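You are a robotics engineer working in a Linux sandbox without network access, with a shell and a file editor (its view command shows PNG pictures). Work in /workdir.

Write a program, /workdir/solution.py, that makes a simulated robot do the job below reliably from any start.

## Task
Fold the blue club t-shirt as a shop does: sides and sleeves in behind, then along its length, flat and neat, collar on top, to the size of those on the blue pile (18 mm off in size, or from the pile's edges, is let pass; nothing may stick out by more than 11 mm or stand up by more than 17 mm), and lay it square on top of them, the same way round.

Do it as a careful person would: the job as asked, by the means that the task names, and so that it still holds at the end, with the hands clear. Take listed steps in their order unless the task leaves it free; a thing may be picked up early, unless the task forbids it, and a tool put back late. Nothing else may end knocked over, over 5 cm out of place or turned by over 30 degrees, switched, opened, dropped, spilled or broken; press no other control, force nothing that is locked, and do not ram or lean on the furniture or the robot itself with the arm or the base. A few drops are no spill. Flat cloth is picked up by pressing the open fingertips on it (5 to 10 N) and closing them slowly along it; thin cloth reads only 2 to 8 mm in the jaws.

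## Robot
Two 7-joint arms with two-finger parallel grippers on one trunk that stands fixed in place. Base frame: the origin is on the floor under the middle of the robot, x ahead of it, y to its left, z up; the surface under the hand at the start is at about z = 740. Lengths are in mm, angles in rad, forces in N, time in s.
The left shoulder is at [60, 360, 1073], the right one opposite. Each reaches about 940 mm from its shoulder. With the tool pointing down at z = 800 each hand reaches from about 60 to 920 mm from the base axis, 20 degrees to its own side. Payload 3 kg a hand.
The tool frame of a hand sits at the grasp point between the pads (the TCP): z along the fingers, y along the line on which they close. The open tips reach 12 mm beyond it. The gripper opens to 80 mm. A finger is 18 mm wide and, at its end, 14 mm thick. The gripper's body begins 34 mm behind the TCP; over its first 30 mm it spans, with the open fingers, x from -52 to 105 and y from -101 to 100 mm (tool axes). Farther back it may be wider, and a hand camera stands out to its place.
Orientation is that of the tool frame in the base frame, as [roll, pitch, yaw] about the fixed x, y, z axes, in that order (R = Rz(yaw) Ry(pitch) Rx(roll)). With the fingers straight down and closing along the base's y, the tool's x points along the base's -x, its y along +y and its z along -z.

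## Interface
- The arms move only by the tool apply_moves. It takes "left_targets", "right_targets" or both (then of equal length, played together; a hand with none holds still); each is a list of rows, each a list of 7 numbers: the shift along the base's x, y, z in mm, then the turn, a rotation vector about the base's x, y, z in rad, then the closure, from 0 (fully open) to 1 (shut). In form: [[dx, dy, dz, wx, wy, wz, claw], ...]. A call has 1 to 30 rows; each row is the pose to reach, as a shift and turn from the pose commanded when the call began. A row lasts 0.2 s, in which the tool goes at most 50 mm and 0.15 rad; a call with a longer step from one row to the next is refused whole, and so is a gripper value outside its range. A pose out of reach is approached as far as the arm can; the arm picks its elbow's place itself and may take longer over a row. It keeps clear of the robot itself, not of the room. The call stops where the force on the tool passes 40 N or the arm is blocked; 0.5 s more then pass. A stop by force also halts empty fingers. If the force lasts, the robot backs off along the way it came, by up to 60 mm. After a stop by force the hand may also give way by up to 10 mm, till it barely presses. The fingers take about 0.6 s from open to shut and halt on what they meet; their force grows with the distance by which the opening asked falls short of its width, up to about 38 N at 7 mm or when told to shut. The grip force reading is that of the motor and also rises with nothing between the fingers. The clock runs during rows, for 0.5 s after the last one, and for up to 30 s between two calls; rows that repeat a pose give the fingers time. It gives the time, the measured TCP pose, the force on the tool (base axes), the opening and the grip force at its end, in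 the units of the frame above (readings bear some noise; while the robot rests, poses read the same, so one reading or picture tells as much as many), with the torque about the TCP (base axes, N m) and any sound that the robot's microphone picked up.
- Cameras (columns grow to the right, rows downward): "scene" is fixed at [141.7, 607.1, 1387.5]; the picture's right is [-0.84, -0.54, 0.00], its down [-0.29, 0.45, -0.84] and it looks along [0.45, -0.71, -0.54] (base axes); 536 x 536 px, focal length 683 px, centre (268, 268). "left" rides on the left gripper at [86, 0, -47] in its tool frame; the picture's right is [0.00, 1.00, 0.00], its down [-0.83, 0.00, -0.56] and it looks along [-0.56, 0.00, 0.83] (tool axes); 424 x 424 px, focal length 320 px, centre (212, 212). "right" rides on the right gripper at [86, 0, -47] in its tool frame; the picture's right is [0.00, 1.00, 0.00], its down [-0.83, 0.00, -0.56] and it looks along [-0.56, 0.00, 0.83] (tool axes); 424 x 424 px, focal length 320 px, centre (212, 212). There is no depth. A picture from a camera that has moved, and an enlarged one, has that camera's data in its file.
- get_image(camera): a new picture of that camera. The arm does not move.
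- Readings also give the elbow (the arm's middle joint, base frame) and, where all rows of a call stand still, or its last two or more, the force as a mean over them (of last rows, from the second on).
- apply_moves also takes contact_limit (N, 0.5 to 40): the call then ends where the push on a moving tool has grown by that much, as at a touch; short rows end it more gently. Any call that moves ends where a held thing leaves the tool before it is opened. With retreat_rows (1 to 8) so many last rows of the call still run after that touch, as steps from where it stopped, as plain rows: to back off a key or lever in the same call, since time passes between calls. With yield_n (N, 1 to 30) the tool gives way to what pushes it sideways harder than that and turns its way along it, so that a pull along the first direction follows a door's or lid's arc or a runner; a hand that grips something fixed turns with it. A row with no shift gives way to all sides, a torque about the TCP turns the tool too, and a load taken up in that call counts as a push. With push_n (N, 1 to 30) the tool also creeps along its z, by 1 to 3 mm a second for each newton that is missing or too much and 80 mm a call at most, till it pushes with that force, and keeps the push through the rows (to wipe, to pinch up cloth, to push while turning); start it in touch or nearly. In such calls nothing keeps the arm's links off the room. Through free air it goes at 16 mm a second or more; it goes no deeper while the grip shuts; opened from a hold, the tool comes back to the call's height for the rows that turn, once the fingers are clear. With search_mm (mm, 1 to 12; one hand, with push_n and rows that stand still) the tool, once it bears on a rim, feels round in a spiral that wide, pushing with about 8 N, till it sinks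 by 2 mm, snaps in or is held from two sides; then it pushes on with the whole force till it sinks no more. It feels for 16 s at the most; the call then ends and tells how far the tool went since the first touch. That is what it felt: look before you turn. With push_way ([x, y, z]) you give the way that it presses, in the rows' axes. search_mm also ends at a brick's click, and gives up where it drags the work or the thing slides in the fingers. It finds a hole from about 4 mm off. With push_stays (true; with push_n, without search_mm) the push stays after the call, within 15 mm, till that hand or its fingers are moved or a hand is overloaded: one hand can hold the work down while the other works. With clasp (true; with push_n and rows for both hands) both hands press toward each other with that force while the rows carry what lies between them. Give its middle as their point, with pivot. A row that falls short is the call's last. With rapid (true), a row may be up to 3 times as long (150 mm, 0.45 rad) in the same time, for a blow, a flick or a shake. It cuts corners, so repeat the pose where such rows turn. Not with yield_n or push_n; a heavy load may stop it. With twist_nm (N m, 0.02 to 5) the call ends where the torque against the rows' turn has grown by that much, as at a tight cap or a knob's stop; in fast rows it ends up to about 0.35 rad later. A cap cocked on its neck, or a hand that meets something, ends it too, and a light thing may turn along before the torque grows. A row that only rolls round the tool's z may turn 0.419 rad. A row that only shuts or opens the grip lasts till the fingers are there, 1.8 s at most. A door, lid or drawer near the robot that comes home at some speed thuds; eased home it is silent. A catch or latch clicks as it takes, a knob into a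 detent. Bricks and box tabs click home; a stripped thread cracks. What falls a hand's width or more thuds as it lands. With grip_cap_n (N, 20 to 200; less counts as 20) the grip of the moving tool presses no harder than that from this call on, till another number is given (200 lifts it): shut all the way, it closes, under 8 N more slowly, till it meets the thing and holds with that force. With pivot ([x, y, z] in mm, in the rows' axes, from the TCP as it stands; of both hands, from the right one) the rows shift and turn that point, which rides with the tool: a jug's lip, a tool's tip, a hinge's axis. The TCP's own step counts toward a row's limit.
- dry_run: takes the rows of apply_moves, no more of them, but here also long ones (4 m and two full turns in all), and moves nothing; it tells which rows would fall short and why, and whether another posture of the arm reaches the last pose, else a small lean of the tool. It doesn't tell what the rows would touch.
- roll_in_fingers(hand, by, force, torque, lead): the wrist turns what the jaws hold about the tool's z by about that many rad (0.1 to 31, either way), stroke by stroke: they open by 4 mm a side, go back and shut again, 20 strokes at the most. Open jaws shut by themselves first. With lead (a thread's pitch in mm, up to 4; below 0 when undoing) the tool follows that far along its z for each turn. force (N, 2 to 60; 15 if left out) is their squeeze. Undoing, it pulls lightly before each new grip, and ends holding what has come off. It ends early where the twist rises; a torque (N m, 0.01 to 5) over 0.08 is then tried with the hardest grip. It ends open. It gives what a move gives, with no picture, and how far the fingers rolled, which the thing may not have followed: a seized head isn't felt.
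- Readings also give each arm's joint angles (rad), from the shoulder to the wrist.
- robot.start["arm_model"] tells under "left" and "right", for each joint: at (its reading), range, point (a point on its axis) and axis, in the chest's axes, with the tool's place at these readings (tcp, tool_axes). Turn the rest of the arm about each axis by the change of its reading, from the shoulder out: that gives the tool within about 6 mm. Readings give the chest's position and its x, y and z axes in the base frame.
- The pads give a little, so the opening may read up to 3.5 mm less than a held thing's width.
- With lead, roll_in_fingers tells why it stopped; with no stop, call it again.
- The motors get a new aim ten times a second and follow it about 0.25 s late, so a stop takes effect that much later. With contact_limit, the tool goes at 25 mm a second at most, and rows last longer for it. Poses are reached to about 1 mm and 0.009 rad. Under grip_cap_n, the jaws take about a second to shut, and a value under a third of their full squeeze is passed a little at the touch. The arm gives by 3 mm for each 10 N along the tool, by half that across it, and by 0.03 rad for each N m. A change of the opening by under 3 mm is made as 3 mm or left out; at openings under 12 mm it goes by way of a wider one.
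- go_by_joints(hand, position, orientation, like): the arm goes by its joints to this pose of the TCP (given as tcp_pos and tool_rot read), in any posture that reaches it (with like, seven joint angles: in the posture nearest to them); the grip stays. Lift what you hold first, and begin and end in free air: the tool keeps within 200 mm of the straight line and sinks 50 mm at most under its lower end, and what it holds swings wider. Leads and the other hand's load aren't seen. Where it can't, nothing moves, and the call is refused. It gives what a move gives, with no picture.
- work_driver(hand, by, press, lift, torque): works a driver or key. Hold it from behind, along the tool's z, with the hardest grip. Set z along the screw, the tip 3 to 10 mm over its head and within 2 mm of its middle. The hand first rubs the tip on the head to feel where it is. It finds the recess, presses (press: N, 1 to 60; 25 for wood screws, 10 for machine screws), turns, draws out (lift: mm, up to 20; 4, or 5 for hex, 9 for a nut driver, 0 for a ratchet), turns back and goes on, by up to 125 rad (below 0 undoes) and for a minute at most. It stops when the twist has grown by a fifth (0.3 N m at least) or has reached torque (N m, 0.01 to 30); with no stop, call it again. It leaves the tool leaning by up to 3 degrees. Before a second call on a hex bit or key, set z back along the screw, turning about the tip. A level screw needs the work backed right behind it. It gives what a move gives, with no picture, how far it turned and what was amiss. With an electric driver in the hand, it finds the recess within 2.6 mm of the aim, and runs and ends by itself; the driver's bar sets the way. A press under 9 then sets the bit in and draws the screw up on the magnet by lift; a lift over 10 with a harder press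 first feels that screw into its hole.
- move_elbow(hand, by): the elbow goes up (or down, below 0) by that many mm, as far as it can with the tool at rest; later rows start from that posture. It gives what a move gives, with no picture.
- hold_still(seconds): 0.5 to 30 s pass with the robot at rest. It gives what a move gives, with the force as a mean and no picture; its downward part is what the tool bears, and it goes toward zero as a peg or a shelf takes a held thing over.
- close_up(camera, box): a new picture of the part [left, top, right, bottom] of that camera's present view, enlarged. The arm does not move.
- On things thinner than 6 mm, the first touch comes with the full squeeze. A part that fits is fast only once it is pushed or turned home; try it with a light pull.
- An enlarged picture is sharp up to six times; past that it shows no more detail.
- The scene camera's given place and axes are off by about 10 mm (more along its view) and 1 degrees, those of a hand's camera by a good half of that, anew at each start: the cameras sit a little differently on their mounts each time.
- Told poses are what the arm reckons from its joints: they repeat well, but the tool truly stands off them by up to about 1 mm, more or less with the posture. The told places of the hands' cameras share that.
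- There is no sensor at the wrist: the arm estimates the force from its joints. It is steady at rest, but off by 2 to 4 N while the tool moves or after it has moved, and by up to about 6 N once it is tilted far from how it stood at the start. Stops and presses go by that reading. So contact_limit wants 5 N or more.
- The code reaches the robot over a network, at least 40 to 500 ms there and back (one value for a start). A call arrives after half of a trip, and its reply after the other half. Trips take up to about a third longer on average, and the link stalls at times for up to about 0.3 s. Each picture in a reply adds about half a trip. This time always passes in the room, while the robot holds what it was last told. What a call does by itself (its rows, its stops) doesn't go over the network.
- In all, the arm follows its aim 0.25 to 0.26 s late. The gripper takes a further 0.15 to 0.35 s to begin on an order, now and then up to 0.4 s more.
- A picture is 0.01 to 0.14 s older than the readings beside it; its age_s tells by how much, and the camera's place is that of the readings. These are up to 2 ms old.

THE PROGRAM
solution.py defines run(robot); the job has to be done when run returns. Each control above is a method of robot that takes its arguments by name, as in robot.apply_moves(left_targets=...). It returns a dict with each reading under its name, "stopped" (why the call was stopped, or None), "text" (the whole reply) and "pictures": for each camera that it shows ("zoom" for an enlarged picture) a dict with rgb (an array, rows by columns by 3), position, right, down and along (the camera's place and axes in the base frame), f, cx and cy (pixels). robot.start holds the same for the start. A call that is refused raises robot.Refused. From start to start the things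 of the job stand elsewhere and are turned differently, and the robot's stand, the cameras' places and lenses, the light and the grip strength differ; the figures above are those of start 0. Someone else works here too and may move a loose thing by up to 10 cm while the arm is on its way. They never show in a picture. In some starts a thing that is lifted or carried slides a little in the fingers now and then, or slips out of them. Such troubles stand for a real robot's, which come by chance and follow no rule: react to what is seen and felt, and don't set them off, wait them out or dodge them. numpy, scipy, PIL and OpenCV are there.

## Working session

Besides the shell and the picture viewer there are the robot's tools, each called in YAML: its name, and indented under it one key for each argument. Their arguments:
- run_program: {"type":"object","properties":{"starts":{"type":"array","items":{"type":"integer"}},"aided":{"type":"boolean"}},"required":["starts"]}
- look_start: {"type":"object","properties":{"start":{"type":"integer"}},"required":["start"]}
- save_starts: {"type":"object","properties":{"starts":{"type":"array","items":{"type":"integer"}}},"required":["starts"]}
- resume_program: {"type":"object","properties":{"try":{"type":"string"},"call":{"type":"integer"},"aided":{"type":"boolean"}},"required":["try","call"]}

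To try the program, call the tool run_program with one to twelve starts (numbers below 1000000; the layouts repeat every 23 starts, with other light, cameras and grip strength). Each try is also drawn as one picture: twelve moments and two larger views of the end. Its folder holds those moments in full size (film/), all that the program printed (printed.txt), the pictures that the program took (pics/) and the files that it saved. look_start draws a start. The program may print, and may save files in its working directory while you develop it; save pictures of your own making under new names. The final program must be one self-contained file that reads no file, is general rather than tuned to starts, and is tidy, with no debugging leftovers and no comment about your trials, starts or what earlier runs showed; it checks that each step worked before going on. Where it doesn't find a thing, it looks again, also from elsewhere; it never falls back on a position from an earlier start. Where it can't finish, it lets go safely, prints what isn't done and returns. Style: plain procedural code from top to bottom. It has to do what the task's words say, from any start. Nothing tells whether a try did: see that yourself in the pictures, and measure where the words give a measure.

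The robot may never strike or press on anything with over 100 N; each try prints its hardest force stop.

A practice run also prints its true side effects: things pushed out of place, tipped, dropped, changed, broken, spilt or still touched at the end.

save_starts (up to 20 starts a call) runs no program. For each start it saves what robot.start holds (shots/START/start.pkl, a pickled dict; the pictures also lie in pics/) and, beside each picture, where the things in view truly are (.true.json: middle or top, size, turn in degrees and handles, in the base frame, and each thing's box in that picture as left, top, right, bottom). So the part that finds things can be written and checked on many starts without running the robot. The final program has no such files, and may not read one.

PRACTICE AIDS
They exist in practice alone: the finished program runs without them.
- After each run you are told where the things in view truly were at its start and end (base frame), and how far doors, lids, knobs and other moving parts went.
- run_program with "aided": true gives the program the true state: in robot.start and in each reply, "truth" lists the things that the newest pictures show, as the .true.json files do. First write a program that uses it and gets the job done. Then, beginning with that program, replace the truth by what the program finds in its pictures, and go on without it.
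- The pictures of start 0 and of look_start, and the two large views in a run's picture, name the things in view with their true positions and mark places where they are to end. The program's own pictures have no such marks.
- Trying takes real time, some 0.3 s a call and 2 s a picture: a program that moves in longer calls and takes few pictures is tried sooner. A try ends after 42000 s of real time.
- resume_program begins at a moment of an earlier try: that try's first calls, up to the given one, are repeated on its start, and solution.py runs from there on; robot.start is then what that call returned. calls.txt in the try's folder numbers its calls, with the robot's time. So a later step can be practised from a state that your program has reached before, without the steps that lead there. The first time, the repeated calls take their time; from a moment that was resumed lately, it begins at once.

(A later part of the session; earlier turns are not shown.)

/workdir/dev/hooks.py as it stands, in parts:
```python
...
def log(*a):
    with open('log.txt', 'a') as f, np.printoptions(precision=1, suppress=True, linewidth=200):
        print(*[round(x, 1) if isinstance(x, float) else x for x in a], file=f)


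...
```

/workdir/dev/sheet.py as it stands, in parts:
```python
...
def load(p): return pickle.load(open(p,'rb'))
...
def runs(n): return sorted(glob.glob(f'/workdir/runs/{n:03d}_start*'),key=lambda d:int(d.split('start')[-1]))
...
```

```bash
cd /workdir/runs; for d in 016_start*; do echo == $d; sed -n '/^\[pile\]/,$p' $d/log.txt | sed -n '/\[down\]/,$p' | sed -e 's/ neck .*//' -e 's/real=[0-9]* //' | grep -v '^\[pile\|CHECK\|^\[strip' | cut -c1-210; done
```

```text
== 016_start0
[down] t=107.5 R[588, -534, 764, -88] w78.0/0.1 Fz-0.4 top 763.0 c [565, 176, 747]
   !! stopped in row 15 (right hand): the force on the tool passed its limit at 40 N (the readings are from after the stop); the commanded pose is now the measured one [] [[563.0, -244.0, 764.0, -88.0, 1.0, -7.
[shoved] t=111.0 R[572, -345, 765, -88] w78.0/0.1 Fz-0.8 top 763.0 c [565, 176, 747]
   wanted [ 552.7 -130. ] 5.0 [ 562.6 -243.7  764.   -88. ] off 0.0
pile [ 565.9 -158.7] 4.6 201.3 231.5 [([570, -155, 771], 5.0), ([583, -159, 750], 4.0)]
   strip [550.5 175.8] 6.9 183.9 488.1 L [95. 95. 93. 93. 92. 90. 92. 94. 94.] R [91. 93. 92. 93. 93. 92. 91. 91. 90.]
   !! None ['right hand out of reach, approached as far as the arm can: row 19 (row 19: joint 1 at its end (1 is at the shoulder); short by 4.0 mm and 0.0 rad)'] [[549.0, 218.0, 865.0, -83.0, 2.0, -17.0], [559.
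   !! None ['right hand out of reach, approached as far as the arm can: row 1 (row 1: joint 1, 2 at its end (1 is at the shoulder); short by 12.0 mm and 0.0 rad)'] [[549.0, 218.0, 775.0, -83.0, 2.0, -17.0], [55
   !! None ['right hand out of reach, approached as far as the arm can: row 3 (row 3: joint 1, 2 at its end (1 is at the shoulder); short by 11.0 mm and 0.0 rad)'] [[549.0, 218.0, 757.0, -83.0, 2.0, -17.0], [55
   !! None ['right hand out of reach, approached as far as the arm can: row 3 (row 3: joint 1, 2 at its end (1 is at the shoulder); short by 0.0 mm and 0.0 rad)'] [[549.0, 218.0, 797.0, -83.0, 2.0, -17.0], [560
[pinched] t=133.9 L[549, 218, 787, -83] w45.6/0.1 Fz1.2 R[560, 128, 807, 96] w43.2/0.1 Fz0.3 top 763.0 c [565, 176, 747]
[fixed] t=135.6 L[549, 218, 787, -83] w0.0/28.7 Fz1.3 R[560, 128, 807, 96] w0.0/30.3 Fz0.9 top 763.0 c [565, 176, 747]
[released] t=138.3 L[549, 219, 900, -83] w44.2/0.1 Fz-0.7 R[560, 129, 919, 96] w44.2/0.0 Fz0.2 top 763.0 c [565, 176, 747]
   !! None ['right hand out of reach, approached as far as the arm can: row 4 (row 4: joint 1 at its end (1 is at the shoulder); short by 5.0 mm and 0.0 rad)'] [[549.0, 218.0, 865.0, -83.0, 2.0, -17.0], [559.0,
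   !! None ['right hand out of reach, approached as far as the arm can: row 1 (row 1: joint 1, 2 at its end (1 is at the shoulder); short by 23.0 mm and 0.0 rad)'] [[549.0, 218.0, 775.0, -83.0, 2.0, -17.0], [55
   !! None ['right hand out of reach, approached as far as the arm can: row 3 (row 3: joint 1, 2 at its end (1 is at the shoulder); short by 10.0 mm and 0.0 rad)'] [[549.0, 218.0, 757.0, -83.0, 2.0, -17.0], [55
   !! None ['right hand out of reach, approached as far as the arm can: row 3 (row 3: joint 1, 2 at its end (1 is at the shoulder); short by 0.0 mm and 0.0 rad)'] [[550.0, 218.0, 799.0, -83.0, 2.0, -17.0], [560
[pinched] t=143.2 L[550, 218, 788, -83] w52.2/0.1 Fz0.7 R[560, 130, 816, 97] w52.2/0.2 Fz1.0 top 763.0 c [565, 176, 747]
[fixed] t=145.2 L[550, 218, 788, -83] w0.0/29.4 Fz0.5 R[560, 130, 816, 97] w0.8/0.0 Fz0.0 top 763.0 c [565, 176, 747]
[fixed] t=145.9 L[550, 218, 788, -83] w0.0/29.4 Fz0.5 R[560, 130, 816, 97] w0.8/0.0 Fz0.1 top 763.0 c [565, 176, 747]
[released] t=148.8 L[549, 218, 902, -83] w44.0/0.0 Fz0.5 R[560, 130, 929, 97] w43.6/0.0 Fz-0.6 top 763.0 c [565, 176, 747]
   !! None ['right hand out of reach, approached as far as the arm can: row 4 (row 4: joint 1 at its end (1 is at the shoulder); short by 4.0 mm and 0.0 rad)'] [[549.0, 218.0, 865.0, -83.0, 2.0, -17.0], [559.0,
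   !! None ['right hand out of reach, approached as far as the arm can: row 1 (row 1: joint 1, 2 at its end (1 is at the shoulder); short by 23.0 mm and 0.0 rad)'] [[549.0, 218.0, 775.0, -83.0, 2.0, -17.0], [55
   !! None ['right hand out of reach, approached as far as the arm can: row 3 (row 3: joint 1, 2 at its end (1 is at the shoulder); short by 10.0 mm and 0.0 rad)'] [[549.0, 218.0, 757.0, -83.0, 2.0, -17.0], [55
   !! None ['right hand out of reach, approached as far as the arm can: row 3 (row 3: joint 1, 2 at its end (1 is at the shoulder); short by 0.0 mm and 0.0 rad)'] [[550.0, 218.0, 799.0, -83.0, 2.0, -17.0], [560
[pinched] t=154.1 L[550, 218, 790, -83] w60.0/0.1 Fz0.3 R[560, 130, 815, 96] w59.6/0.0 Fz-0.2 top 763.0 c [565, 176, 747]
[fixed] t=156.4 L[550, 218, 790, -83] w0.0/4.0 Fz0.3 R[560, 129, 815, 96] w0.0/0.0 Fz0.4 top 763.0 c [565, 176, 747]
[fixed] t=157.2 L[550, 218, 790, -83] w0.0/4.3 Fz0.3 R[560, 129, 815, 96] w0.0/0.1 Fz0.4 top 763.0 c [565, 176, 747]
[released] t=160.1 L[550, 218, 902, -83] w44.0/0.1 Fz0.2 R[560, 129, 928, 96] w43.8/0.1 Fz0.2 top 763.0 c [565, 176, 747]
== 016_start1
[down] t=104.9 R[767, -515, 764, -69] w80.0/0.2 Fz-0.4 top 764.0 c [537, 171, 747]
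[shoved] t=109.7 R[644, -236, 764, -69] w80.0/0.1 Fz-0.5 top 764.0 c [537, 171, 747]
   wanted [ 598.9 -130. ] 23.5 [ 645.1 -236.3  764.   -69.5] off 0.0
pile [ 612.9 -127.8] 24.2 203.9 233.7 [([614, -124, 771], 24.0), ([624, -127, 750], 23.0)]
   strip [524.1 170.3] 6.2 184.9 494.1 L [93. 93. 92. 93. 92. 92. 92. 94. 94.] R [94. 93. 93. 93. 93. 92. 91. 92. 92.]
   !! stopped in row 2 (right hand): the force on the tool changed by as much as was asked; the commanded pose now lies on the row's line, as far along as the tool got [] [[523.0, 212.0, 757.0, -84.0, 2.0, -17.
[pinched] t=137.6 L[525, 212, 758, -84] w8.1/8.1 Fz8.8 R[533, 129, 758, 96] w6.8/18.1 Fz9.1 top 765.0 c [535, 171, 747]
[fixed] t=138.4 L[525, 212, 758, -84] w8.1/8.7 Fz8.8 R[533, 129, 758, 96] w6.8/18.4 Fz9.2 top 765.0 c [535, 171, 747]
[fixed] t=139.1 L[525, 212, 758, -84] w8.1/8.9 Fz8.8 R[533, 129, 758, 96] w6.8/18.1 Fz9.2 top 765.0 c [535, 171, 747]
[hang] t=145.2  top 1060.0 c [764, -61, 943]
[laid] t=150.3 L[501, -131, 811, -66] w7.1/5.7 Fz0.4 R[536, -210, 811, 114] w6.5/17.1 Fz-0.6 top 815.0 c [604, -133, 795]
[released] t=153.2 L[501, -131, 924, -66] w30.1/0.0 Fz-1.9 R[536, -210, 924, 115] w30.4/0.3 Fz-1.2 top 816.0 c [604, -133, 795]
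[placed] t=158.3  top 816.0 c [604, -133, 795]
   placed [ 616.2 -127.5] 22.6 197.8 257.2 L [ 88.  91.  94.  96.  99. 101. 102. 103.  91.] R [ 95.  93.  94.  95.  97. 100. 102. 104. 105.]
pile now [([614, -124, 771], 24.0), ([624, -127, 750], 23.0)]
   !! stopped in row 2 (left hand): the force on the tool changed by as much as was asked; the commanded pose now lies on the row's line, as far along as the tool got [] [[515.0, -126.0, 800.0, -66.0, 7.0, -16.
[pinched] t=182.3 L[517, -126, 803, -66] w8.1/7.2 Fz8.2 R[550, -202, 803, 114] w7.8/26.3 Fz9.1 top 819.0 c [600, -135, 793]
[fixed] t=183.0 L[517, -126, 803, -66] w8.1/7.0 Fz8.3 R[550, -202, 803, 114] w7.8/26.2 Fz9.1 top 819.0 c [600, -135, 793]
[fixed] t=183.8 L[517, -126, 803, -66] w8.1/7.4 Fz8.2 R[550, -202, 803, 114] w7.8/26.8 Fz9.0 top 819.0 c [600, -135, 793]
[hang] t=187.4  top 1069.0 c [766, -61, 961]
[laid] t=191.6 L[501, -130, 814, -66] w7.1/4.2 Fz0.1 R[536, -209, 812, 114] w7.4/25.1 Fz0.9 top 825.0 c [584, -142, 793]
[released] t=199.5 L[502, -131, 925, -66] w30.1/0.0 Fz-0.8 R[536, -209, 925, 114] w30.4/0.1 Fz0.6 top 826.0 c [583, -143, 794]
[again] t=204.1  top 826.0 c [583, -143, 794]
   again [ 603.6 -136.3] 21.0 204.6 254.4 L [ 89.  93.  95.  98. 102. 105. 107. 108. 103.] R [ 89.  94.  94.  98. 105. 108. 107. 106. 104.]
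pile now [([614, -124, 771], 24.0), ([624, -127, 750], 23.0)]
[pressed] t=220.6 L[563, -65, 910, -66] w20.1/0.0 Fz-3.2 R[627, -207, 910, 114] w19.5/0.0 Fz-1.0 top 815.0 c [582, -143, 793]
   !! None ['right hand out of reach, approached as far as the arm can: row 1 (row 1: joint 1 at its end (1 is at the shoulder); short by 33.0 mm and 0.0 rad)'] [[555.0, 1.0, 787.0, 117.0, 11.0, -26.0]]
   !! None ['right hand out of reach, approached as far as the arm can: row 5 (row 5: joint 1 at its end (1 is at the shoulder); short by 10.0 mm and 0.0 rad)'] [[555.0, 1.0, 757.0, 117.0, 11.0, -26.0]]
[down] t=228.2 R[556, -3, 846, 117] w79.7/0.1 Fz1.6 top 815.0 c [582, -143, 793]
[shoved] t=233.6 R[671, -293, 757, 116] w79.7/0.1 Fz0.9 top 814.0 c [695, -404, 793]
   wanted [ 715.9 -399.3] 23.5 [ 670.2 -292.7  757.   116.5] off 0.5
[home] t=238.7  top 814.0 c [695, -404, 793]
   home [ 716.1 -398.4] 18.5 205.8 255.4 L [ 88.  92.  96.  99. 103. 105. 107. 108. 100.] R [ 90.  95.  95. 100. 105. 107. 107. 106. 104.]
pile now [([728, -386, 771], 22.0), ([737, -389, 750], 21.0)]
== 016_start14
[down] t=113.2 R[671, -578, 764, -104] w80.0/0.0 Fz0.0 top 761.0 c [548, 176, 746]
[shoved] t=118.4 R[708, -232, 763, -73] w80.0/0.1 Fz0.9 top 761.0 c [548, 176, 746]
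   wanted [ 650.6 -130. ] 19.5 [ 707.3 -231.7  764.   -73.5] off 19.6
pile [ 655.2 -126.1] 19.9 202.5 231.8 [([658, -124, 771], 19.0), ([668, -126, 750], 19.0)]
   strip [534.2 175. ] 7.5 190.0 491.2 L [93. 94. 95. 95. 95. 95. 94. 96. 96.] R [95. 96. 95. 94. 95. 95. 95. 96. 94.]
   !! stopped in row 2 (left hand): the force on the tool changed by as much as was asked; the commanded pose now lies on the row's line, as far along as the tool got [] [[533.0, 217.0, 757.0, -82.0, 2.0, -17.0
[pinched] t=150.1 L[534, 217, 758, -82] w7.8/11.1 Fz8.9 R[546, 135, 757, 97] w5.2/17.5 Fz8.3 top 767.0 c [545, 175, 746]
[fixed] t=151.1 L[534, 217, 758, -82] w7.8/11.5 Fz9.1 R[546, 135, 757, 97] w5.2/17.2 Fz8.4 top 767.0 c [545, 175, 746]
[fixed] t=152.2 L[534, 217, 758, -82] w7.8/12.1 Fz8.8 R[546, 135, 757, 97] w5.2/16.9 Fz8.4 top 767.0 c [545, 175, 746]
[hang] t=161.4  top 1056.0 c [805, -68, 939]
[laid] t=167.1 L[543, -122, 812, -70] w7.0/9.4 Fz0.8 R[574, -202, 813, 110] w4.9/17.2 Fz-1.7 top 820.0 c [644, -128, 794]
[released] t=171.2 L[543, -122, 925, -70] w29.9/0.0 Fz-1.5 R[573, -203, 924, 110] w29.9/0.1 Fz-1.6 top 822.0 c [644, -128, 795]
[placed] t=176.1  top 822.0 c [644, -128, 795]
   placed [ 654.1 -124.8] 20.1 201.2 249.0 L [ 92.  93.  96.  98. 100. 102. 104. 103. 101.] R [ 93.  96.  97.  97. 100. 103. 103. 104. 105.]
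pile now [([658, -124, 771], 19.0), ([668, -126, 750], 19.0)]
[pressed] t=200.7 L[610, -60, 909, -70] w20.0/0.0 Fz0.0 R[663, -207, 910, 110] w19.7/0.1 Fz-1.6 top 811.0 c [643, -128, 794]
[down] t=209.4 R[626, 12, 756, 113] w79.8/0.1 Fz0.6 top 811.0 c [643, -128, 794]
[shoved] t=214.9 R[716, -340, 757, 83] w79.8/0.2 Fz-0.9 top 811.0 c [675, -442, 794]
   wanted [ 675.5 -449.6] -10.5 [ 716.  -339.9  757.    82.5] off 19.7
[home] t=222.5  top 811.0 c [675, -442, 794]
   home [ 682.4 -443.9] -9.7 201.7 251.5 L [ 92.  95.  97.  99. 101. 102. 104. 103. 102.] R [ 91.  96.  98.  99. 100. 103. 103. 104. 104.]
pile now [([690, -446, 771], -11.0), ([695, -461, 750], -12.0)]
== 016_start19
[down] t=136.2 R[600, -511, 766, -89] w78.0/0.1 Fz3.6 top 760.0 c [534, 214, 747]
[shoved] t=141.6 R[581, -246, 762, -89] w78.0/0.0 Fz1.5 top 760.0 c [534, 214, 747]
   wanted [ 574.6 -130. ] 3.6 [ 581.8 -245.2  764.   -89.4] off 0.0
pile [ 586.6 -129.8] 5.6 203.4 234.2 [([589, -129, 771], 5.0), ([602, -129, 750], 5.0)]
   strip [519.  211.7] 6.4 187.7 490.1 L [98. 96. 94. 94. 94. 94. 94. 96. 98.] R [95. 95. 94. 93. 93. 94. 94. 95. 94.]
[pinched] t=178.1 L[520, 254, 758, -84] w6.5/9.0 Fz9.4 R[529, 171, 758, 96] w7.2/15.0 Fz9.2 top 770.0 c [532, 214, 746]
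[fixed] t=179.1 L[520, 254, 758, -84] w6.5/9.0 Fz9.5 R[529, 171, 758, 96] w7.2/15.0 Fz9.3 top 770.0 c [532, 214, 746]
[fixed] t=180.1 L[520, 254, 758, -84] w6.5/8.5 Fz9.5 R[529, 171, 758, 96] w7.2/15.5 Fz9.3 top 770.0 c [532, 214, 746]
[hang] t=189.9  top 1059.0 c [739, -109, 941]
[laid] t=194.8 L[480, -97, 813, -84] w4.2/29.4 Fz-0.2 R[488, -183, 812, 96] w6.5/13.4 Fz1.8 top 822.0 c [578, -126, 793]
[released] t=198.7 L[481, -96, 926, -85] w30.2/0.1 Fz-0.7 R[489, -182, 924, 96] w29.5/0.1 Fz1.1 top 819.0 c [578, -126, 793]
[placed] t=204.7  top 819.0 c [578, -126, 793]
   placed [ 585.1 -125.3] 9.5 209.8 249.0 L [ 91.  95.  96.  95. 102. 108. 112. 113. 110.] R [ 92.  90.  95. 101. 104. 107. 110. 113. 110.]
pile now [([589, -129, 771], 5.0), ([602, -129, 750], 5.0)]
[pressed] t=230.2 L[560, -54, 910, -84] w20.0/0.1 Fz-0.2 R[575, -209, 910, 96] w19.5/0.0 Fz0.0 top 810.0 c [578, -126, 792]
[down] t=238.8 R[575, 10, 757, 99] w79.5/0.0 Fz0.8 top 810.0 c [578, -126, 792]
[shoved] t=243.4 R[585, -269, 757, 97] w79.5/0.0 Fz-0.2 top 810.0 c [593, -375, 792]
   wanted [ 590.5 -384.5] 3.6 [ 585.  -268.9  757.    96.6] off 1.7
[home] t=249.6  top 810.0 c [593, -375, 792]
   home [ 599.5 -374.4] 6.4 211.1 250.6 L [ 89.  94.  98. 100. 104. 107. 111. 112. 109.] R [ 92.  94.  98. 101. 104. 107. 110. 113. 110.]
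pile now [([605, -378, 771], 2.0), ([616, -381, 750], 2.0)]
== 016_start2
[down] t=112.1 R[727, -555, 763, -93] w77.6/0.1 Fz2.3 top 765.0 c [535, 173, 747]
[shoved] t=117.2 R[714, -231, 764, -72] w77.6/0.1 Fz0.4 top 765.0 c [535, 173, 747]
   wanted [ 657.8 -130. ] 21.5 [ 714.  -231.2  764.   -71.5] off 15.2
pile [ 661.7 -127. ] 20.8 202.6 232.4 [([663, -126, 771], 20.0), ([673, -128, 750], 21.0)]
   strip [521.7 172.4] 6.1 185.9 491.7 L [90. 92. 93. 94. 94. 93. 92. 94. 93.] R [96. 95. 93. 93. 93. 93. 92. 92. 91.]
   !! stopped in row 2 (left hand): the force on the tool changed by as much as was asked; the commanded pose now lies on the row's line, as far along as the tool got [] [[521.0, 215.0, 757.0, -84.0, 2.0, -17.0
[pinched] t=147.1 L[523, 215, 758, -84] w7.0/19.5 Fz9.6 R[531, 132, 758, 96] w3.4/22.8 Fz8.7 top 764.0 c [533, 173, 747]
[released] t=152.2 L[522, 214, 868, -84] w43.9/0.1 Fz-2.0 R[530, 131, 866, 96] w43.6/0.1 Fz0.9 top 765.0 c [532, 172, 747]
[pinched] t=164.6 L[523, 215, 758, -84] w7.2/18.9 Fz8.8 R[532, 131, 758, 96] w8.6/8.6 Fz9.3 top 771.0 c [529, 174, 747]
[fixed] t=165.6 L[523, 215, 758, -84] w7.2/18.7 Fz8.8 R[532, 131, 758, 96] w8.6/8.7 Fz9.4 top 771.0 c [529, 174, 747]
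[fixed] t=166.6 L[523, 215, 758, -84] w7.2/18.9 Fz8.8 R[532, 131, 758, 96] w8.6/8.5 Fz9.4 top 771.0 c [529, 174, 747]
[hang] t=173.7  top 1065.0 c [819, -64, 948]
[laid] t=179.7 L[550, -124, 812, -69] w6.8/17.6 Fz-0.5 R[581, -205, 812, 111] w7.6/6.3 Fz1.6 top 823.0 c [648, -132, 796]
[released] t=183.9 L[549, -125, 925, -69] w29.9/0.3 Fz0.7 R[581, -206, 925, 111] w29.5/0.1 Fz-0.1 top 820.0 c [647, -132, 795]
[placed] t=189.1  top 820.0 c [647, -132, 795]
   placed [ 658.  -128.2] 20.4 200.5 253.6 L [ 96.  93.  96.  99. 102. 104. 103. 100.  90.] R [ 92.  95.  91. 100. 102. 102. 102. 101.  98.]
pile now [([663, -126, 771], 20.0), ([673, -128, 750], 21.0)]
   !! None ['left hand out of reach, approached as far as the arm can: row 2 (row 2: the arm would meet the other arm; short by 11.0 mm and 0.0 rad)'] [[615.0, -61.0, 910.0, -69.0, 0.0, 0.0], [671.0, -207.0, 91
[pressed] t=207.1 L[539, -80, 893, -69] w19.8/0.1 Fz1.7 R[596, -236, 890, 111] w19.6/0.0 Fz0.8 top 820.0 c [647, -132, 795]
[down] t=215.2 R[625, 10, 756, 114] w79.7/0.0 Fz2.6 top 820.0 c [647, -132, 795]
[shoved] t=220.4 R[728, -313, 757, 93] w79.7/0.1 Fz1.1 top 820.0 c [704, -424, 795]
   wanted [ 713. -428.] -0.5 [ 728.6 -312.9  757.    92.5] off 14.6
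[home] t=227.7  top 820.0 c [704, -424, 795]
   home [ 715.  -423.6] -2.1 199.3 253.7 L [ 95.  92.  95.  99. 101. 103. 103. 100.  90.] R [ 87.  95.  90.  99. 101. 101. 101. 100.  98.]
pile now [([721, -423, 771], -2.0), ([727, -432, 750], -2.0)]
== 016_start3
[down] t=113.7 R[585, -692, 764, -79] w77.7/0.0 Fz1.4 top 760.0 c [536, 176, 747]
[shoved] t=120.2 R[468, -242, 763, -78] w77.7/0.0 Fz-1.5 top 760.0 c [536, 176, 747]
   wanted [ 439.8 -130. ] 14.5 [ 468.8 -242.3  764.   -78.5] off 0.0
pile [ 457.1 -128.6] 16.5 203.9 235.0 [([460, -125, 771], 16.0), ([473, -123, 750], 15.0)]
   !! None ['right hand out of reach, approached as far as the arm can: row 8 (row 8: joint 3, 7 at its end (1 is at the shoulder); short by 32.0 mm and 0.035 rad)'] [[426.0, 183.0, 1193.0, -180.0, 34.0, 0.0], 
   strip [518.9 175.7] 6.7 188.0 491.1 L [91. 93. 94. 94. 95. 93. 93. 94. 94.] R [96. 95. 94. 94. 94. 94. 94. 94. 95.]
   !! None ['right hand out of reach, approached as far as the arm can: row 3 (row 3: joint 2, 7 at its end (1 is at the shoulder); short by 11.0 mm and 0.017 rad)'] [[518.0, 218.0, 865.0, -83.0, 2.0, -17.0], [
   !! stopped in row 2 (right hand): the force on the tool changed by as much as was asked; the commanded pose now lies on the row's line, as far along as the tool got [] [[518.0, 218.0, 757.0, -83.0, 2.0, -17.
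[pinched] t=171.6 L[519, 218, 758, -83] w8.2/8.7 Fz9.0 R[528, 133, 758, 97] w7.8/10.3 Fz9.5 top 765.0 c [535, 176, 746]
[fixed] t=172.6 L[519, 218, 758, -83] w8.2/9.0 Fz9.0 R[528, 133, 758, 97] w7.8/9.1 Fz9.6 top 765.0 c [535, 176, 746]
[fixed] t=173.5 L[519, 218, 758, -83] w8.2/9.3 Fz9.0 R[528, 133, 758, 97] w7.8/9.0 Fz9.4 top 765.0 c [535, 176, 746]
[hang] t=178.6  top 1055.0 c [598, -85, 935]
[laid] t=184.1 L[346, -118, 813, -73] w7.3/7.3 Fz0.8 R[372, -200, 812, 107] w7.1/7.9 Fz-1.0 top 816.0 c [455, -129, 793]
[released] t=187.1 L[346, -117, 926, -73] w30.4/0.1 Fz-2.1 R[372, -200, 924, 106] w30.2/0.1 Fz0.3 top 815.0 c [455, -129, 793]
[placed] t=192.0  top 815.0 c [455, -129, 793]
   placed [ 464.9 -131.1] 15.9 203.9 257.7 L [ 95.  95.  97.  98. 101. 104. 105. 107. 105.] R [ 96.  96.  96.  99. 101. 102. 105. 107. 104.]
pile now [([460, -125, 771], 16.0), ([473, -123, 750], 15.0)]
   !! None ["right hand out of reach, approached as far as the arm can: row 1 (row 1: the arm would meet the robot's body; short by 22.0 mm and 0.0 rad)"] [[332.0, -181.0, 994.0, 197.0, 33.0, 10.0], [380.0, 560
   !! None ['right hand out of reach, approached as far as the arm can: row 13 (row 13: joint 5, 6 at its end (1 is at the shoulder); short by 5.0 mm and 0.07 rad)'] [[334.0, -30.0, 911.0, -73.0, 0.0, 0.0], [40
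   !! None ['right hand out of reach, approached as far as the arm can: row 1 (row 1: joint 5, 6 at its end (1 is at the shoulder); short by 9.0 mm and 0.0 rad)'] [[393.0, -257.0, 940.0, 126.0, 8.0, 3.0]]
[pressed] t=226.8 L[416, -60, 910, -73] w19.9/0.0 Fz0.4 R[460, -209, 911, 106] w19.9/0.0 Fz-1.5 top 812.0 c [455, -129, 793]
[down] t=233.6 R[418, 7, 756, 110] w79.8/0.0 Fz0.1 top 812.0 c [455, -129, 793]
[shoved] t=240.2 R[525, -456, 758, 107] w79.8/0.0 Fz-0.9 top 812.0 c [571, -556, 793]
   wanted [ 552.9 -568. ] 14.5 [ 524.8 -455.5  757.   107.5] off 1.0
[home] t=246.0  top 812.0 c [571, -556, 793]
   home [ 579.9 -558.1] 13.0 203.9 258.5 L [ 96.  96.  97.  99. 102. 103. 106. 107. 106.] R [ 92.  95.  96.  98. 101. 103. 106. 107. 105.]
pile now [([577, -553, 771], 13.0), ([590, -552, 750], 12.0)]
```

```bash
cd /workdir/dev; python hmap.py 16 shome home 781
```

```text
6_start1 [11. 20. 24. 27. 30. 61.]
6_start2 [15. 22. 24. 28. 54. 61.]
6_start3 [16. 22. 25. 48. 61. 61.]
_start14 [13.    19.    22.    24.    26.    53.565]
_start19 [15.   19.   23.   25.   45.29 61.  ]
```

View /tmp/m.png

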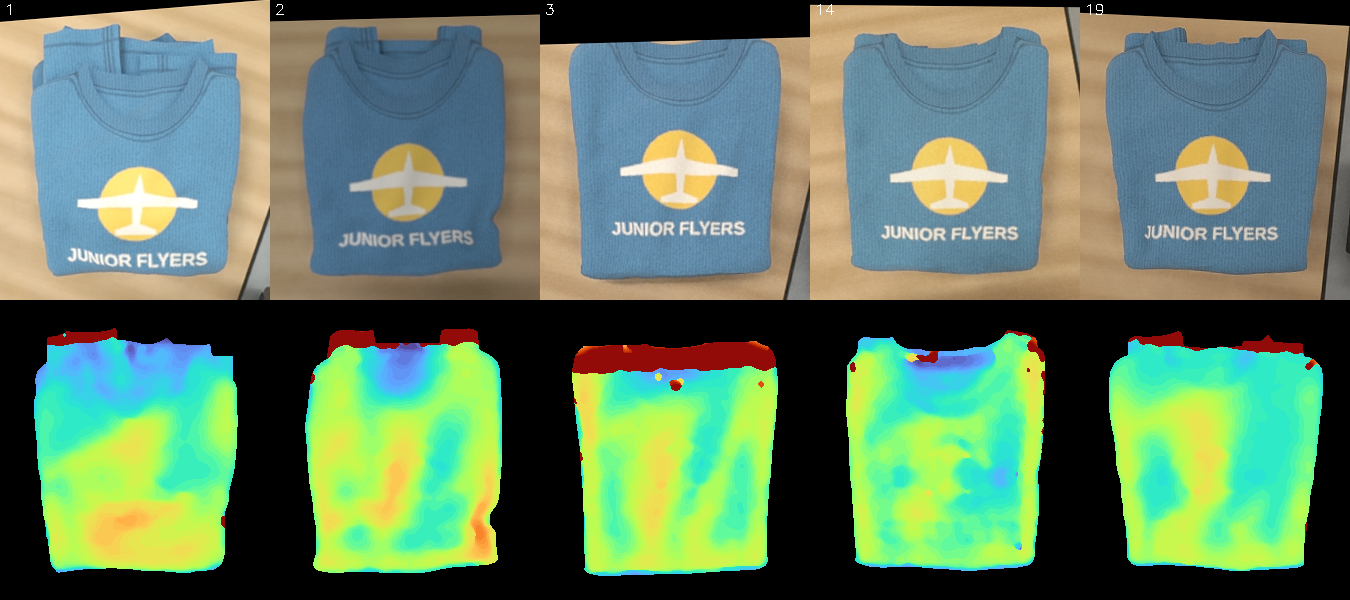

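```bash
cd /workdir; python - <<'E'
import pickle,json
st=pickle.load(open('shots/0/start.pkl','rb'))
print(st.keys())
for h in ('left','right'):
    m=st['arm_model'][h]
    for k,v in m.items():
        if isinstance(v,list) and isinstance(v[0],dict):
            for j in v: print(h,k,j)
        else: print(h,k,v)
E
grep -h "out of reach" runs/0*/log.txt | grep -o "\(left\|right\) hand out of reach\|: joint[^(]*\|the arm [a-z ']*" | paste - - | sort | uniq -c | sort -rn | head -30; sed -n 1,200p runs/016_start0/log.txt | grep -n '!!' | cut -c1-330 | head -3; grep -h '!!' runs/016_start3/log.txt | cut -c1-400
```

```text
dict_keys(['stopped', 'text', 'time', 'left_tcp_pos', 'left_tool_rot', 'left_force', 'left_wrist_torque', 'left_gripper_width', 'left_gripper_force', 'left_joint angles', 'left_elbow', 'right_tcp_pos', 'right_tool_rot', 'right_force', 'right_wrist_torque', 'right_gripper_width', 'right_gripper_force', 'right_joint angles', 'right_elbow', 'chest position', 'chest axes', 'pictures', 'arm_model'])
left at [-0.00436, -0.15691, 0.05864, 2.37993, 0.01152, 0.91804, 0.0473]
left range [[-2.86234, 2.86234], [-1.72788, 1.72788], [-2.86234, 2.86234], [0.10472, 3.03687], [-2.86234, 2.86234], [-0.57596, 3.12414], [-3.64774, 2.07694]]
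left point [[60.0, 360.0, 0.0], [60.0, 360.0, 0.0], [10.6, 359.8, 312.1], [92.0, 355.3, 325.0], [446.8, 337.8, 157.4], [446.8, 337.8, 157.4], [534.7, 333.7, 50.4]]
left axis [[0.0, 0.0, -1.0], [-0.0043, 1.0, 0.0], [0.1563, 0.0007, -0.9877], [0.0537, 0.9985, 0.0092], [-0.7937, 0.0371, 0.6071], [0.0467, 0.9989, 0.0001], [-0.0004, 0.0, 1.0]]
left slides [False, False, False, False, False, False, False]
left tcp [534.8, 333.7, -49.6]
left tool_axes [[-1.0, -0.0006, -0.0004], [-0.0006, 1.0, 0.0], [0.0004, 0.0, -1.0]]
right at [0.32568, 0.05288, 0.08151, 2.04326, -0.00419, 1.04545, 0.40876]
right range [[-2.86234, 2.86234], [-1.72788, 1.72788], [-2.86234, 2.86234], [0.10472, 3.03687], [-2.86234, 2.86234], [-0.57596, 3.12414], [-3.64774, 2.07694]]
right point [[60.0, -360.0, 0.0], [60.0, -360.0, 0.0], [75.8, -354.7, 315.6], [151.4, -322.0, 311.2], [494.3, -173.6, 190.1], [494.3, -173.6, 190.1], [575.0, -138.5, 83.1]]
right axis [[0.0, 0.0, 1.0], [-0.32, 0.9474, 0.0], [0.05, 0.0169, 0.9986], [-0.396, 0.9182, 0.0043], [0.7937, 0.3446, -0.5013], [-0.3979, 0.9174, 0.0007], [-0.0002, 0.0007, -1.0]]
right slides [False, False, False, False, False, False, False]
right tcp [575.0, -138.4, -16.9]
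right tool_axes [[-1.0, -0.0005, 0.0002], [-0.0005, 1.0, 0.0007], [-0.0002, 0.0007, -1.0]]
     45 left hand out of reach	the arm can
     24 the arm can	the arm would meet the robot's body
     21 right hand out of reach	the arm can
     17 the arm can	the arm is stretched
     16 : joint 4 at its end 	left hand out of reach
     14 the arm would meet the robot's body	left hand out of reach
      8 the arm is stretched	right hand out of reach
      6 the arm can	the arm would meet the other arm
      6 the arm can	: joint 4 at its end 
      6 the arm can	: joint 1, 2 at its end 
      5 the arm is stretched	left hand out of reach
      4 the arm would meet the other arm	left hand out of reach
      4 : joint 1 at its end 	right hand out of reach
      3 the arm can	: joint 5, 6 at its end 
      3 : joint 1, 2 at its end 	right hand out of reach
      2 the arm would meet the robot's body	right hand out of reach
      2 the arm would meet the other arm	right hand out of reach
      2 : joint 5, 6 at its end 	right hand out of reach
      1 the arm would meet the robot's body	the arm was blocked 
      1 the arm was blocked 	left hand out of reach
      1 the arm can	: joint 7 at its end 
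      1 the arm can	: joint 3, 7 at its end 
      1 the arm can	: joint 1, 3, 5, 6 at its end 
      1 the arm can	: joint 1 at its end 
      1 : joint 6 at its end 	left hand out of reach
      1 : joint 5, 6 at its end 	left hand out of reach
      1 : joint 2, 7 at its end 	right hand out of reach
      1 : joint 2, 4 at its end 	left hand out of reach
      1 : joint 1, 3, 5, 6 at its end 	right hand out of reach
24:   !! stopped in row 15 (right hand): the force on the tool passed its limit at 40 N (the readings are from after the stop); the commanded pose is now the measured one [] [[563.0, -244.0, 764.0, -88.0, 1.0, -7.0]]
32:   !! None ['right hand out of reach, approached as far as the arm can: row 19 (row 19: joint 1 at its end (1 is at the shoulder); short by 4.0 mm and 0.0 rad)'] [[549.0, 218.0, 865.0, -83.0, 2.0, -17.0], [559.0, 135.0, 865.0, 97.0, -2.0, 17.0]]
33:   !! None ['right hand out of reach, approached as far as the arm can: row 1 (row 1: joint 1, 2 at its end (1 is at the shoulder); short by 12.0 mm and 0.0 rad)'] [[549.0, 218.0, 775.0, -83.0, 2.0, -17.0], [559.0, 135.0, 775.0, 97.0, -2.0, 17.0]]
   !! None ['right hand out of reach, approached as far as the arm can: row 8 (row 8: joint 3, 7 at its end (1 is at the shoulder); short by 32.0 mm and 0.035 rad)'] [[426.0, 183.0, 1193.0, -180.0, 34.0, 0.0], [380.0, -560.0, 1060.0, 180.0, 0.0, 0.0]]
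   !! None ['right hand out of reach, approached as far as the arm can: row 3 (row 3: joint 2, 7 at its end (1 is at the shoulder); short by 11.0 mm and 0.017 rad)'] [[518.0, 218.0, 865.0, -83.0, 2.0, -17.0], [528.0, 134.0, 865.0, 97.0, -2.0, 17.0]]
   !! stopped in row 2 (right hand): the force on the tool changed by as much as was asked; the commanded pose now lies on the row's line, as far along as the tool got [] [[518.0, 218.0, 757.0, -83.0, 2.0, -17.0], [528.0, 134.0, 757.0, 97.0, -2.0, 17.0]]
   !! None ["right hand out of reach, approached as far as the arm can: row 1 (row 1: the arm would meet the robot's body; short by 22.0 mm and 0.0 rad)"] [[332.0, -181.0, 994.0, 197.0, 33.0, 10.0], [380.0, 560.0, 1060.0, -73.0, 0.0, 0.0]]
   !! None ['right hand out of reach, approached as far as the arm can: row 13 (row 13: joint 5, 6 at its end (1 is at the shoulder); short by 5.0 mm and 0.07 rad)'] [[334.0, -30.0, 911.0, -73.0, 0.0, 0.0], [408.0, -279.0, 911.0, 107.0, 0.0, 0.0]]
   !! None ['right hand out of reach, approached as far as the arm can: row 1 (row 1: joint 5, 6 at its end (1 is at the shoulder); short by 9.0 mm and 0.0 rad)'] [[393.0, -257.0, 940.0, 126.0, 8.0, 3.0]]
```

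View /workdir/runs/016_start0/film.png

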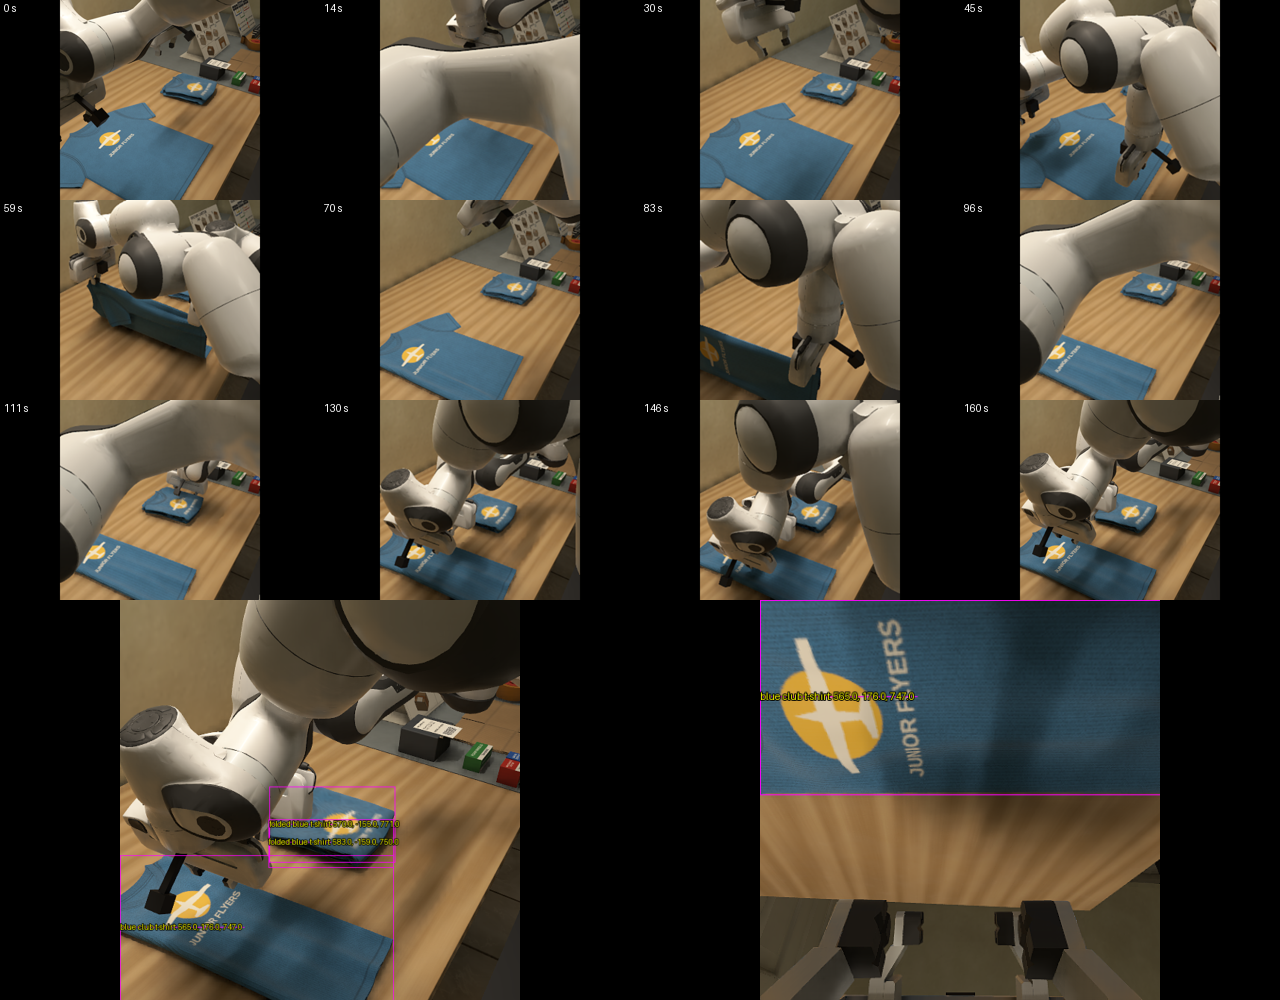

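```bash
cd /workdir; cat > dev/bal.py <<'E'
import sys,re,ast,numpy as np
sys.path.insert(0,'/workdir/dev')
from sheet import runs
for n in map(int,sys.argv[1:]):
  for d in runs(n):
    try: L=open(d+'/log.txt').read().split('\n')
    except: continue
    V=ast.literal_eval(L[0])
    for tag in ('bundle','placed'):
        i=[k for k,l in enumerate(L) if l.startswith('['+tag)]
        if not i: continue
        l=L[i[0]]; r=[float(x) for x in re.findall(r'-?\d+\.?\d*',L[i[0]+1])]
        yaw=np.radians(r[2]); u=np.array([np.cos(yaw),np.sin(yaw)]); v=np.array([-u[1],u[0]])
        neck=np.array(ast.literal_eval(re.search(r'neck (\[.*?\])',l)[1])[:2]); C=np.array(ast.literal_eval(re.search(r'(\[\[.*\]\])',l)[1]))[:,:2]
        c=np.array(r[:2]); sp=c-r[4]/2*u
        pin=[x for x in L[:i[0]] if x.startswith('[laid')][-1]
        print(d[-11:],{k:V.get(k) for k in('W','s','lam','lopen','cr','drape','slide','tilt','wait')}.values().__repr__()[12:-1],'len',r[4],'wid',r[3],'max',max(a+b for a,b in zip(r[5:14],r[14:23])),'tip',round((neck-sp)@u+13),'hem',((C[:2]-sp)@u).round(),'b',round(((C[:2]-neck)@u).mean()-13),'v neck/hem',round((neck-c)@v),((C[:2]-c)@v).round(),re.findall(r' w([\d.]+)/',pin))
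        break
E
python dev/bal.py 13 14 16; python - <<'E'
import json,glob
f=glob.glob('/workdir/shots/0/**/*scene*.true.json',recursive=True)+glob.glob('/workdir/pics/*scene*.true.json')
print(open(f[0]).read()[:1800])
E
```

```text
/013_start0 [198, 100, 10, 44, -3, None, None, None, None] len 247.6 wid 215.2 max 227.0 tip 251 hem [211. 227.] b -32 v neck/hem -21 [ 56. -63.] ['6.4', '6.0']
/013_start1 [198, 120, 0, 44, -3, None, None, None, None] len 252.1 wid 216.1 max 229.0 tip 254 hem [220. 238.] b -26 v neck/hem -6 [ 65. -71.] ['7.1', '6.8']
/013_start3 [198, 140, 0, 44, -3, None, None, None, None] len 249.5 wid 222.3 max 239.0 tip 255 hem [233. 219.] b -29 v neck/hem -5 [ 77. -66.] ['7.3', '8.6']
/013_start4 [190, 84, 17, 44, -3, None, None, None, None] len 251.8 wid 196.6 max 201.0 tip 253 hem [223. 215.] b -34 v neck/hem -11 [ 51. -32.] ['7.1', '7.8']
/013_start5 [190, 100, 10, 44, -3, None, None, None, None] len 184.1 wid 205.5 max 222.0 tip 113 hem [81. 26.] b -60 v neck/hem 27 [  90. -108.] []
/013_start7 [204, 108, 8, 55, -3, None, None, None, None] len 249.1 wid 209.9 max 217.0 tip 249 hem [216. 222.] b -30 v neck/hem 1 [ 46. -49.] ['6.8', '7.2']
/013_start9 [190, 120, 0, 44, -3, None, None, None, None] len 253.8 wid 213.6 max 227.0 tip 257 hem [222. 221.] b -36 v neck/hem -14 [ 40. -73.] ['6.0', '6.5']
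013_start12 [198, 120, 0, 44, -3, None, None, None, None] len 254.6 wid 197.1 max 205.0 tip 257 hem [235. 205.] b -37 v neck/hem 4 [ 49. -40.] ['6.7', '6.7']
013_start14 [198, 108, 16, 44, -3, None, None, None, None] len 248.1 wid 222.5 max 235.0 tip 248 hem [214. 224.] b -29 v neck/hem -8 [ 82. -93.] ['7.0', '8.1']
013_start18 [182, 84, 17, 44, -3, None, None, None, None] len 252.0 wid 197.6 max 207.0 tip 254 hem [214. 232.] b -31 v neck/hem -16 [ 27. -50.] ['7.9', '8.2']
013_start19 [182, 120, 0, 44, -3, None, None, None, None] len 198.4 wid 186.3 max 220.0 tip 152 hem [ 26. 119.] b -79 v neck/hem -42 [ 96. -65.] []
013_start22 [198, 100, 10, 55, -3, None, None, None, None] len 254.7 wid 217.0 max 232.0 tip 255 hem [215. 229.] b -33 v neck/hem -26 [ 47. -75.] ['5.8', '5.8']
/014_start0 [188, 84, 17, 44, 6, None, 10, None, None] len 245.5 wid 202.2 max 233.0 tip 245 hem [243. 235.] b -6 v neck/hem -25 [ 83. -54.] ['3.2', '6.2']
/014_start3 [188, 84, 17, 44, 6, None, 10, None, None] len 251.1 wid 201.0 max 207.0 tip 245 hem [247. 251.] b 3 v neck/hem -9 [ 70. -46.] ['8.2', '6.3']
/014_start4 [188, 84, 17, 44, 6, None, 30, None, None] len 241.4 wid 192.1 max 207.0 tip 243 hem [243. 244.] b 1 v neck/hem -10 [ 59. -50.] ['6.8', '6.6']
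/014_start5 [188, 84, 17, 44, 6, None, 30, None, None] len 250.7 wid 197.3 max 210.0 tip 246 hem [234. 242.] b -8 v neck/hem -11 [ 40. -43.] ['5.6', '5.9']
/014_start9 [188, 84, 17, 44, 6, None, 10, None, None] len 250.3 wid 203.8 max 211.0 tip 249 hem [232. 248.] b -8 v neck/hem -7 [ 53. -54.] ['5.8', '5.5']
/016_start1 [188, 84, 17, 44, 4, 0, 20, 20, 0] len 257.2 wid 197.8 max 207.0 tip 243 hem [254. 241.] b 4 v neck/hem -5 [ 44. -30.] ['7.1', '6.5']
/016_start2 [188, 84, 17, 44, 4, 20, 20, 25, 0] len 253.6 wid 200.5 max 206.0 tip 235 hem [251. 252.] b 16 v neck/hem -1 [ 38. -38.] ['6.8', '7.6']
/016_start3 [188, 84, 17, 44, 4, 30, 5, 20, 0] len 257.7 wid 203.9 max 214.0 tip 255 hem [237. 244.] b -15 v neck/hem -4 [ 51. -27.] ['7.3', '7.1']
016_start14 [188, 84, 17, 44, 4, 0, 20, 20, 1.5] len 249.0 wid 201.2 max 207.0 tip 242 hem [247. 249.] b 6 v neck/hem -5 [ 62. -59.] ['7.0', '4.9']
016_start19 [188, 84, 17, 44, 4, 30, 10, 20, 1.5] len 249.0 wid 209.8 max 226.0 tip 244 hem [249. 241.] b 0 v neck/hem 4 [ 34. -37.] ['4.2', '6.5']
{"time_s": 0.0, "things": [{"name": "blue club t-shirt", "centre": [577.0, 90.0, 742.0], "corners": [[311.0, 263.0, 742.0], [324.0, -102.0, 743.0], [713.0, -180.0, 743.0], [694.0, 368.0, 743.0]], "top_z": 747.0, "own_corners": [[311.0, 263.0, 742.0], [324.0, -102.0, 743.0], [713.0, -180.0, 743.0], [694.0, 368.0, 743.0]], "lies_open": 1.0, "neck": [801.0, 97.0, 742.0], "box": [0, 275, 411, 536]}, {"name": "folded blue t-shirt", "centre": [580.0, -407.0, 771.0], "size": [215.0, 244.0, 21.0], "yaw": -84.0, "tilt": 0, "foot_top_z": [761.0, 781.0], "box": [273, 196, 420, 271]}, {"name": "folded blue t-shirt", "centre": [592.0, -398.0, 750.0], "size": [215.0, 244.0, 21.0], "yaw": -87.0, "tilt": 0, "foot_top_z": [738.0, 762.0], "box": [268, 240, 411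, 282]}]}
```

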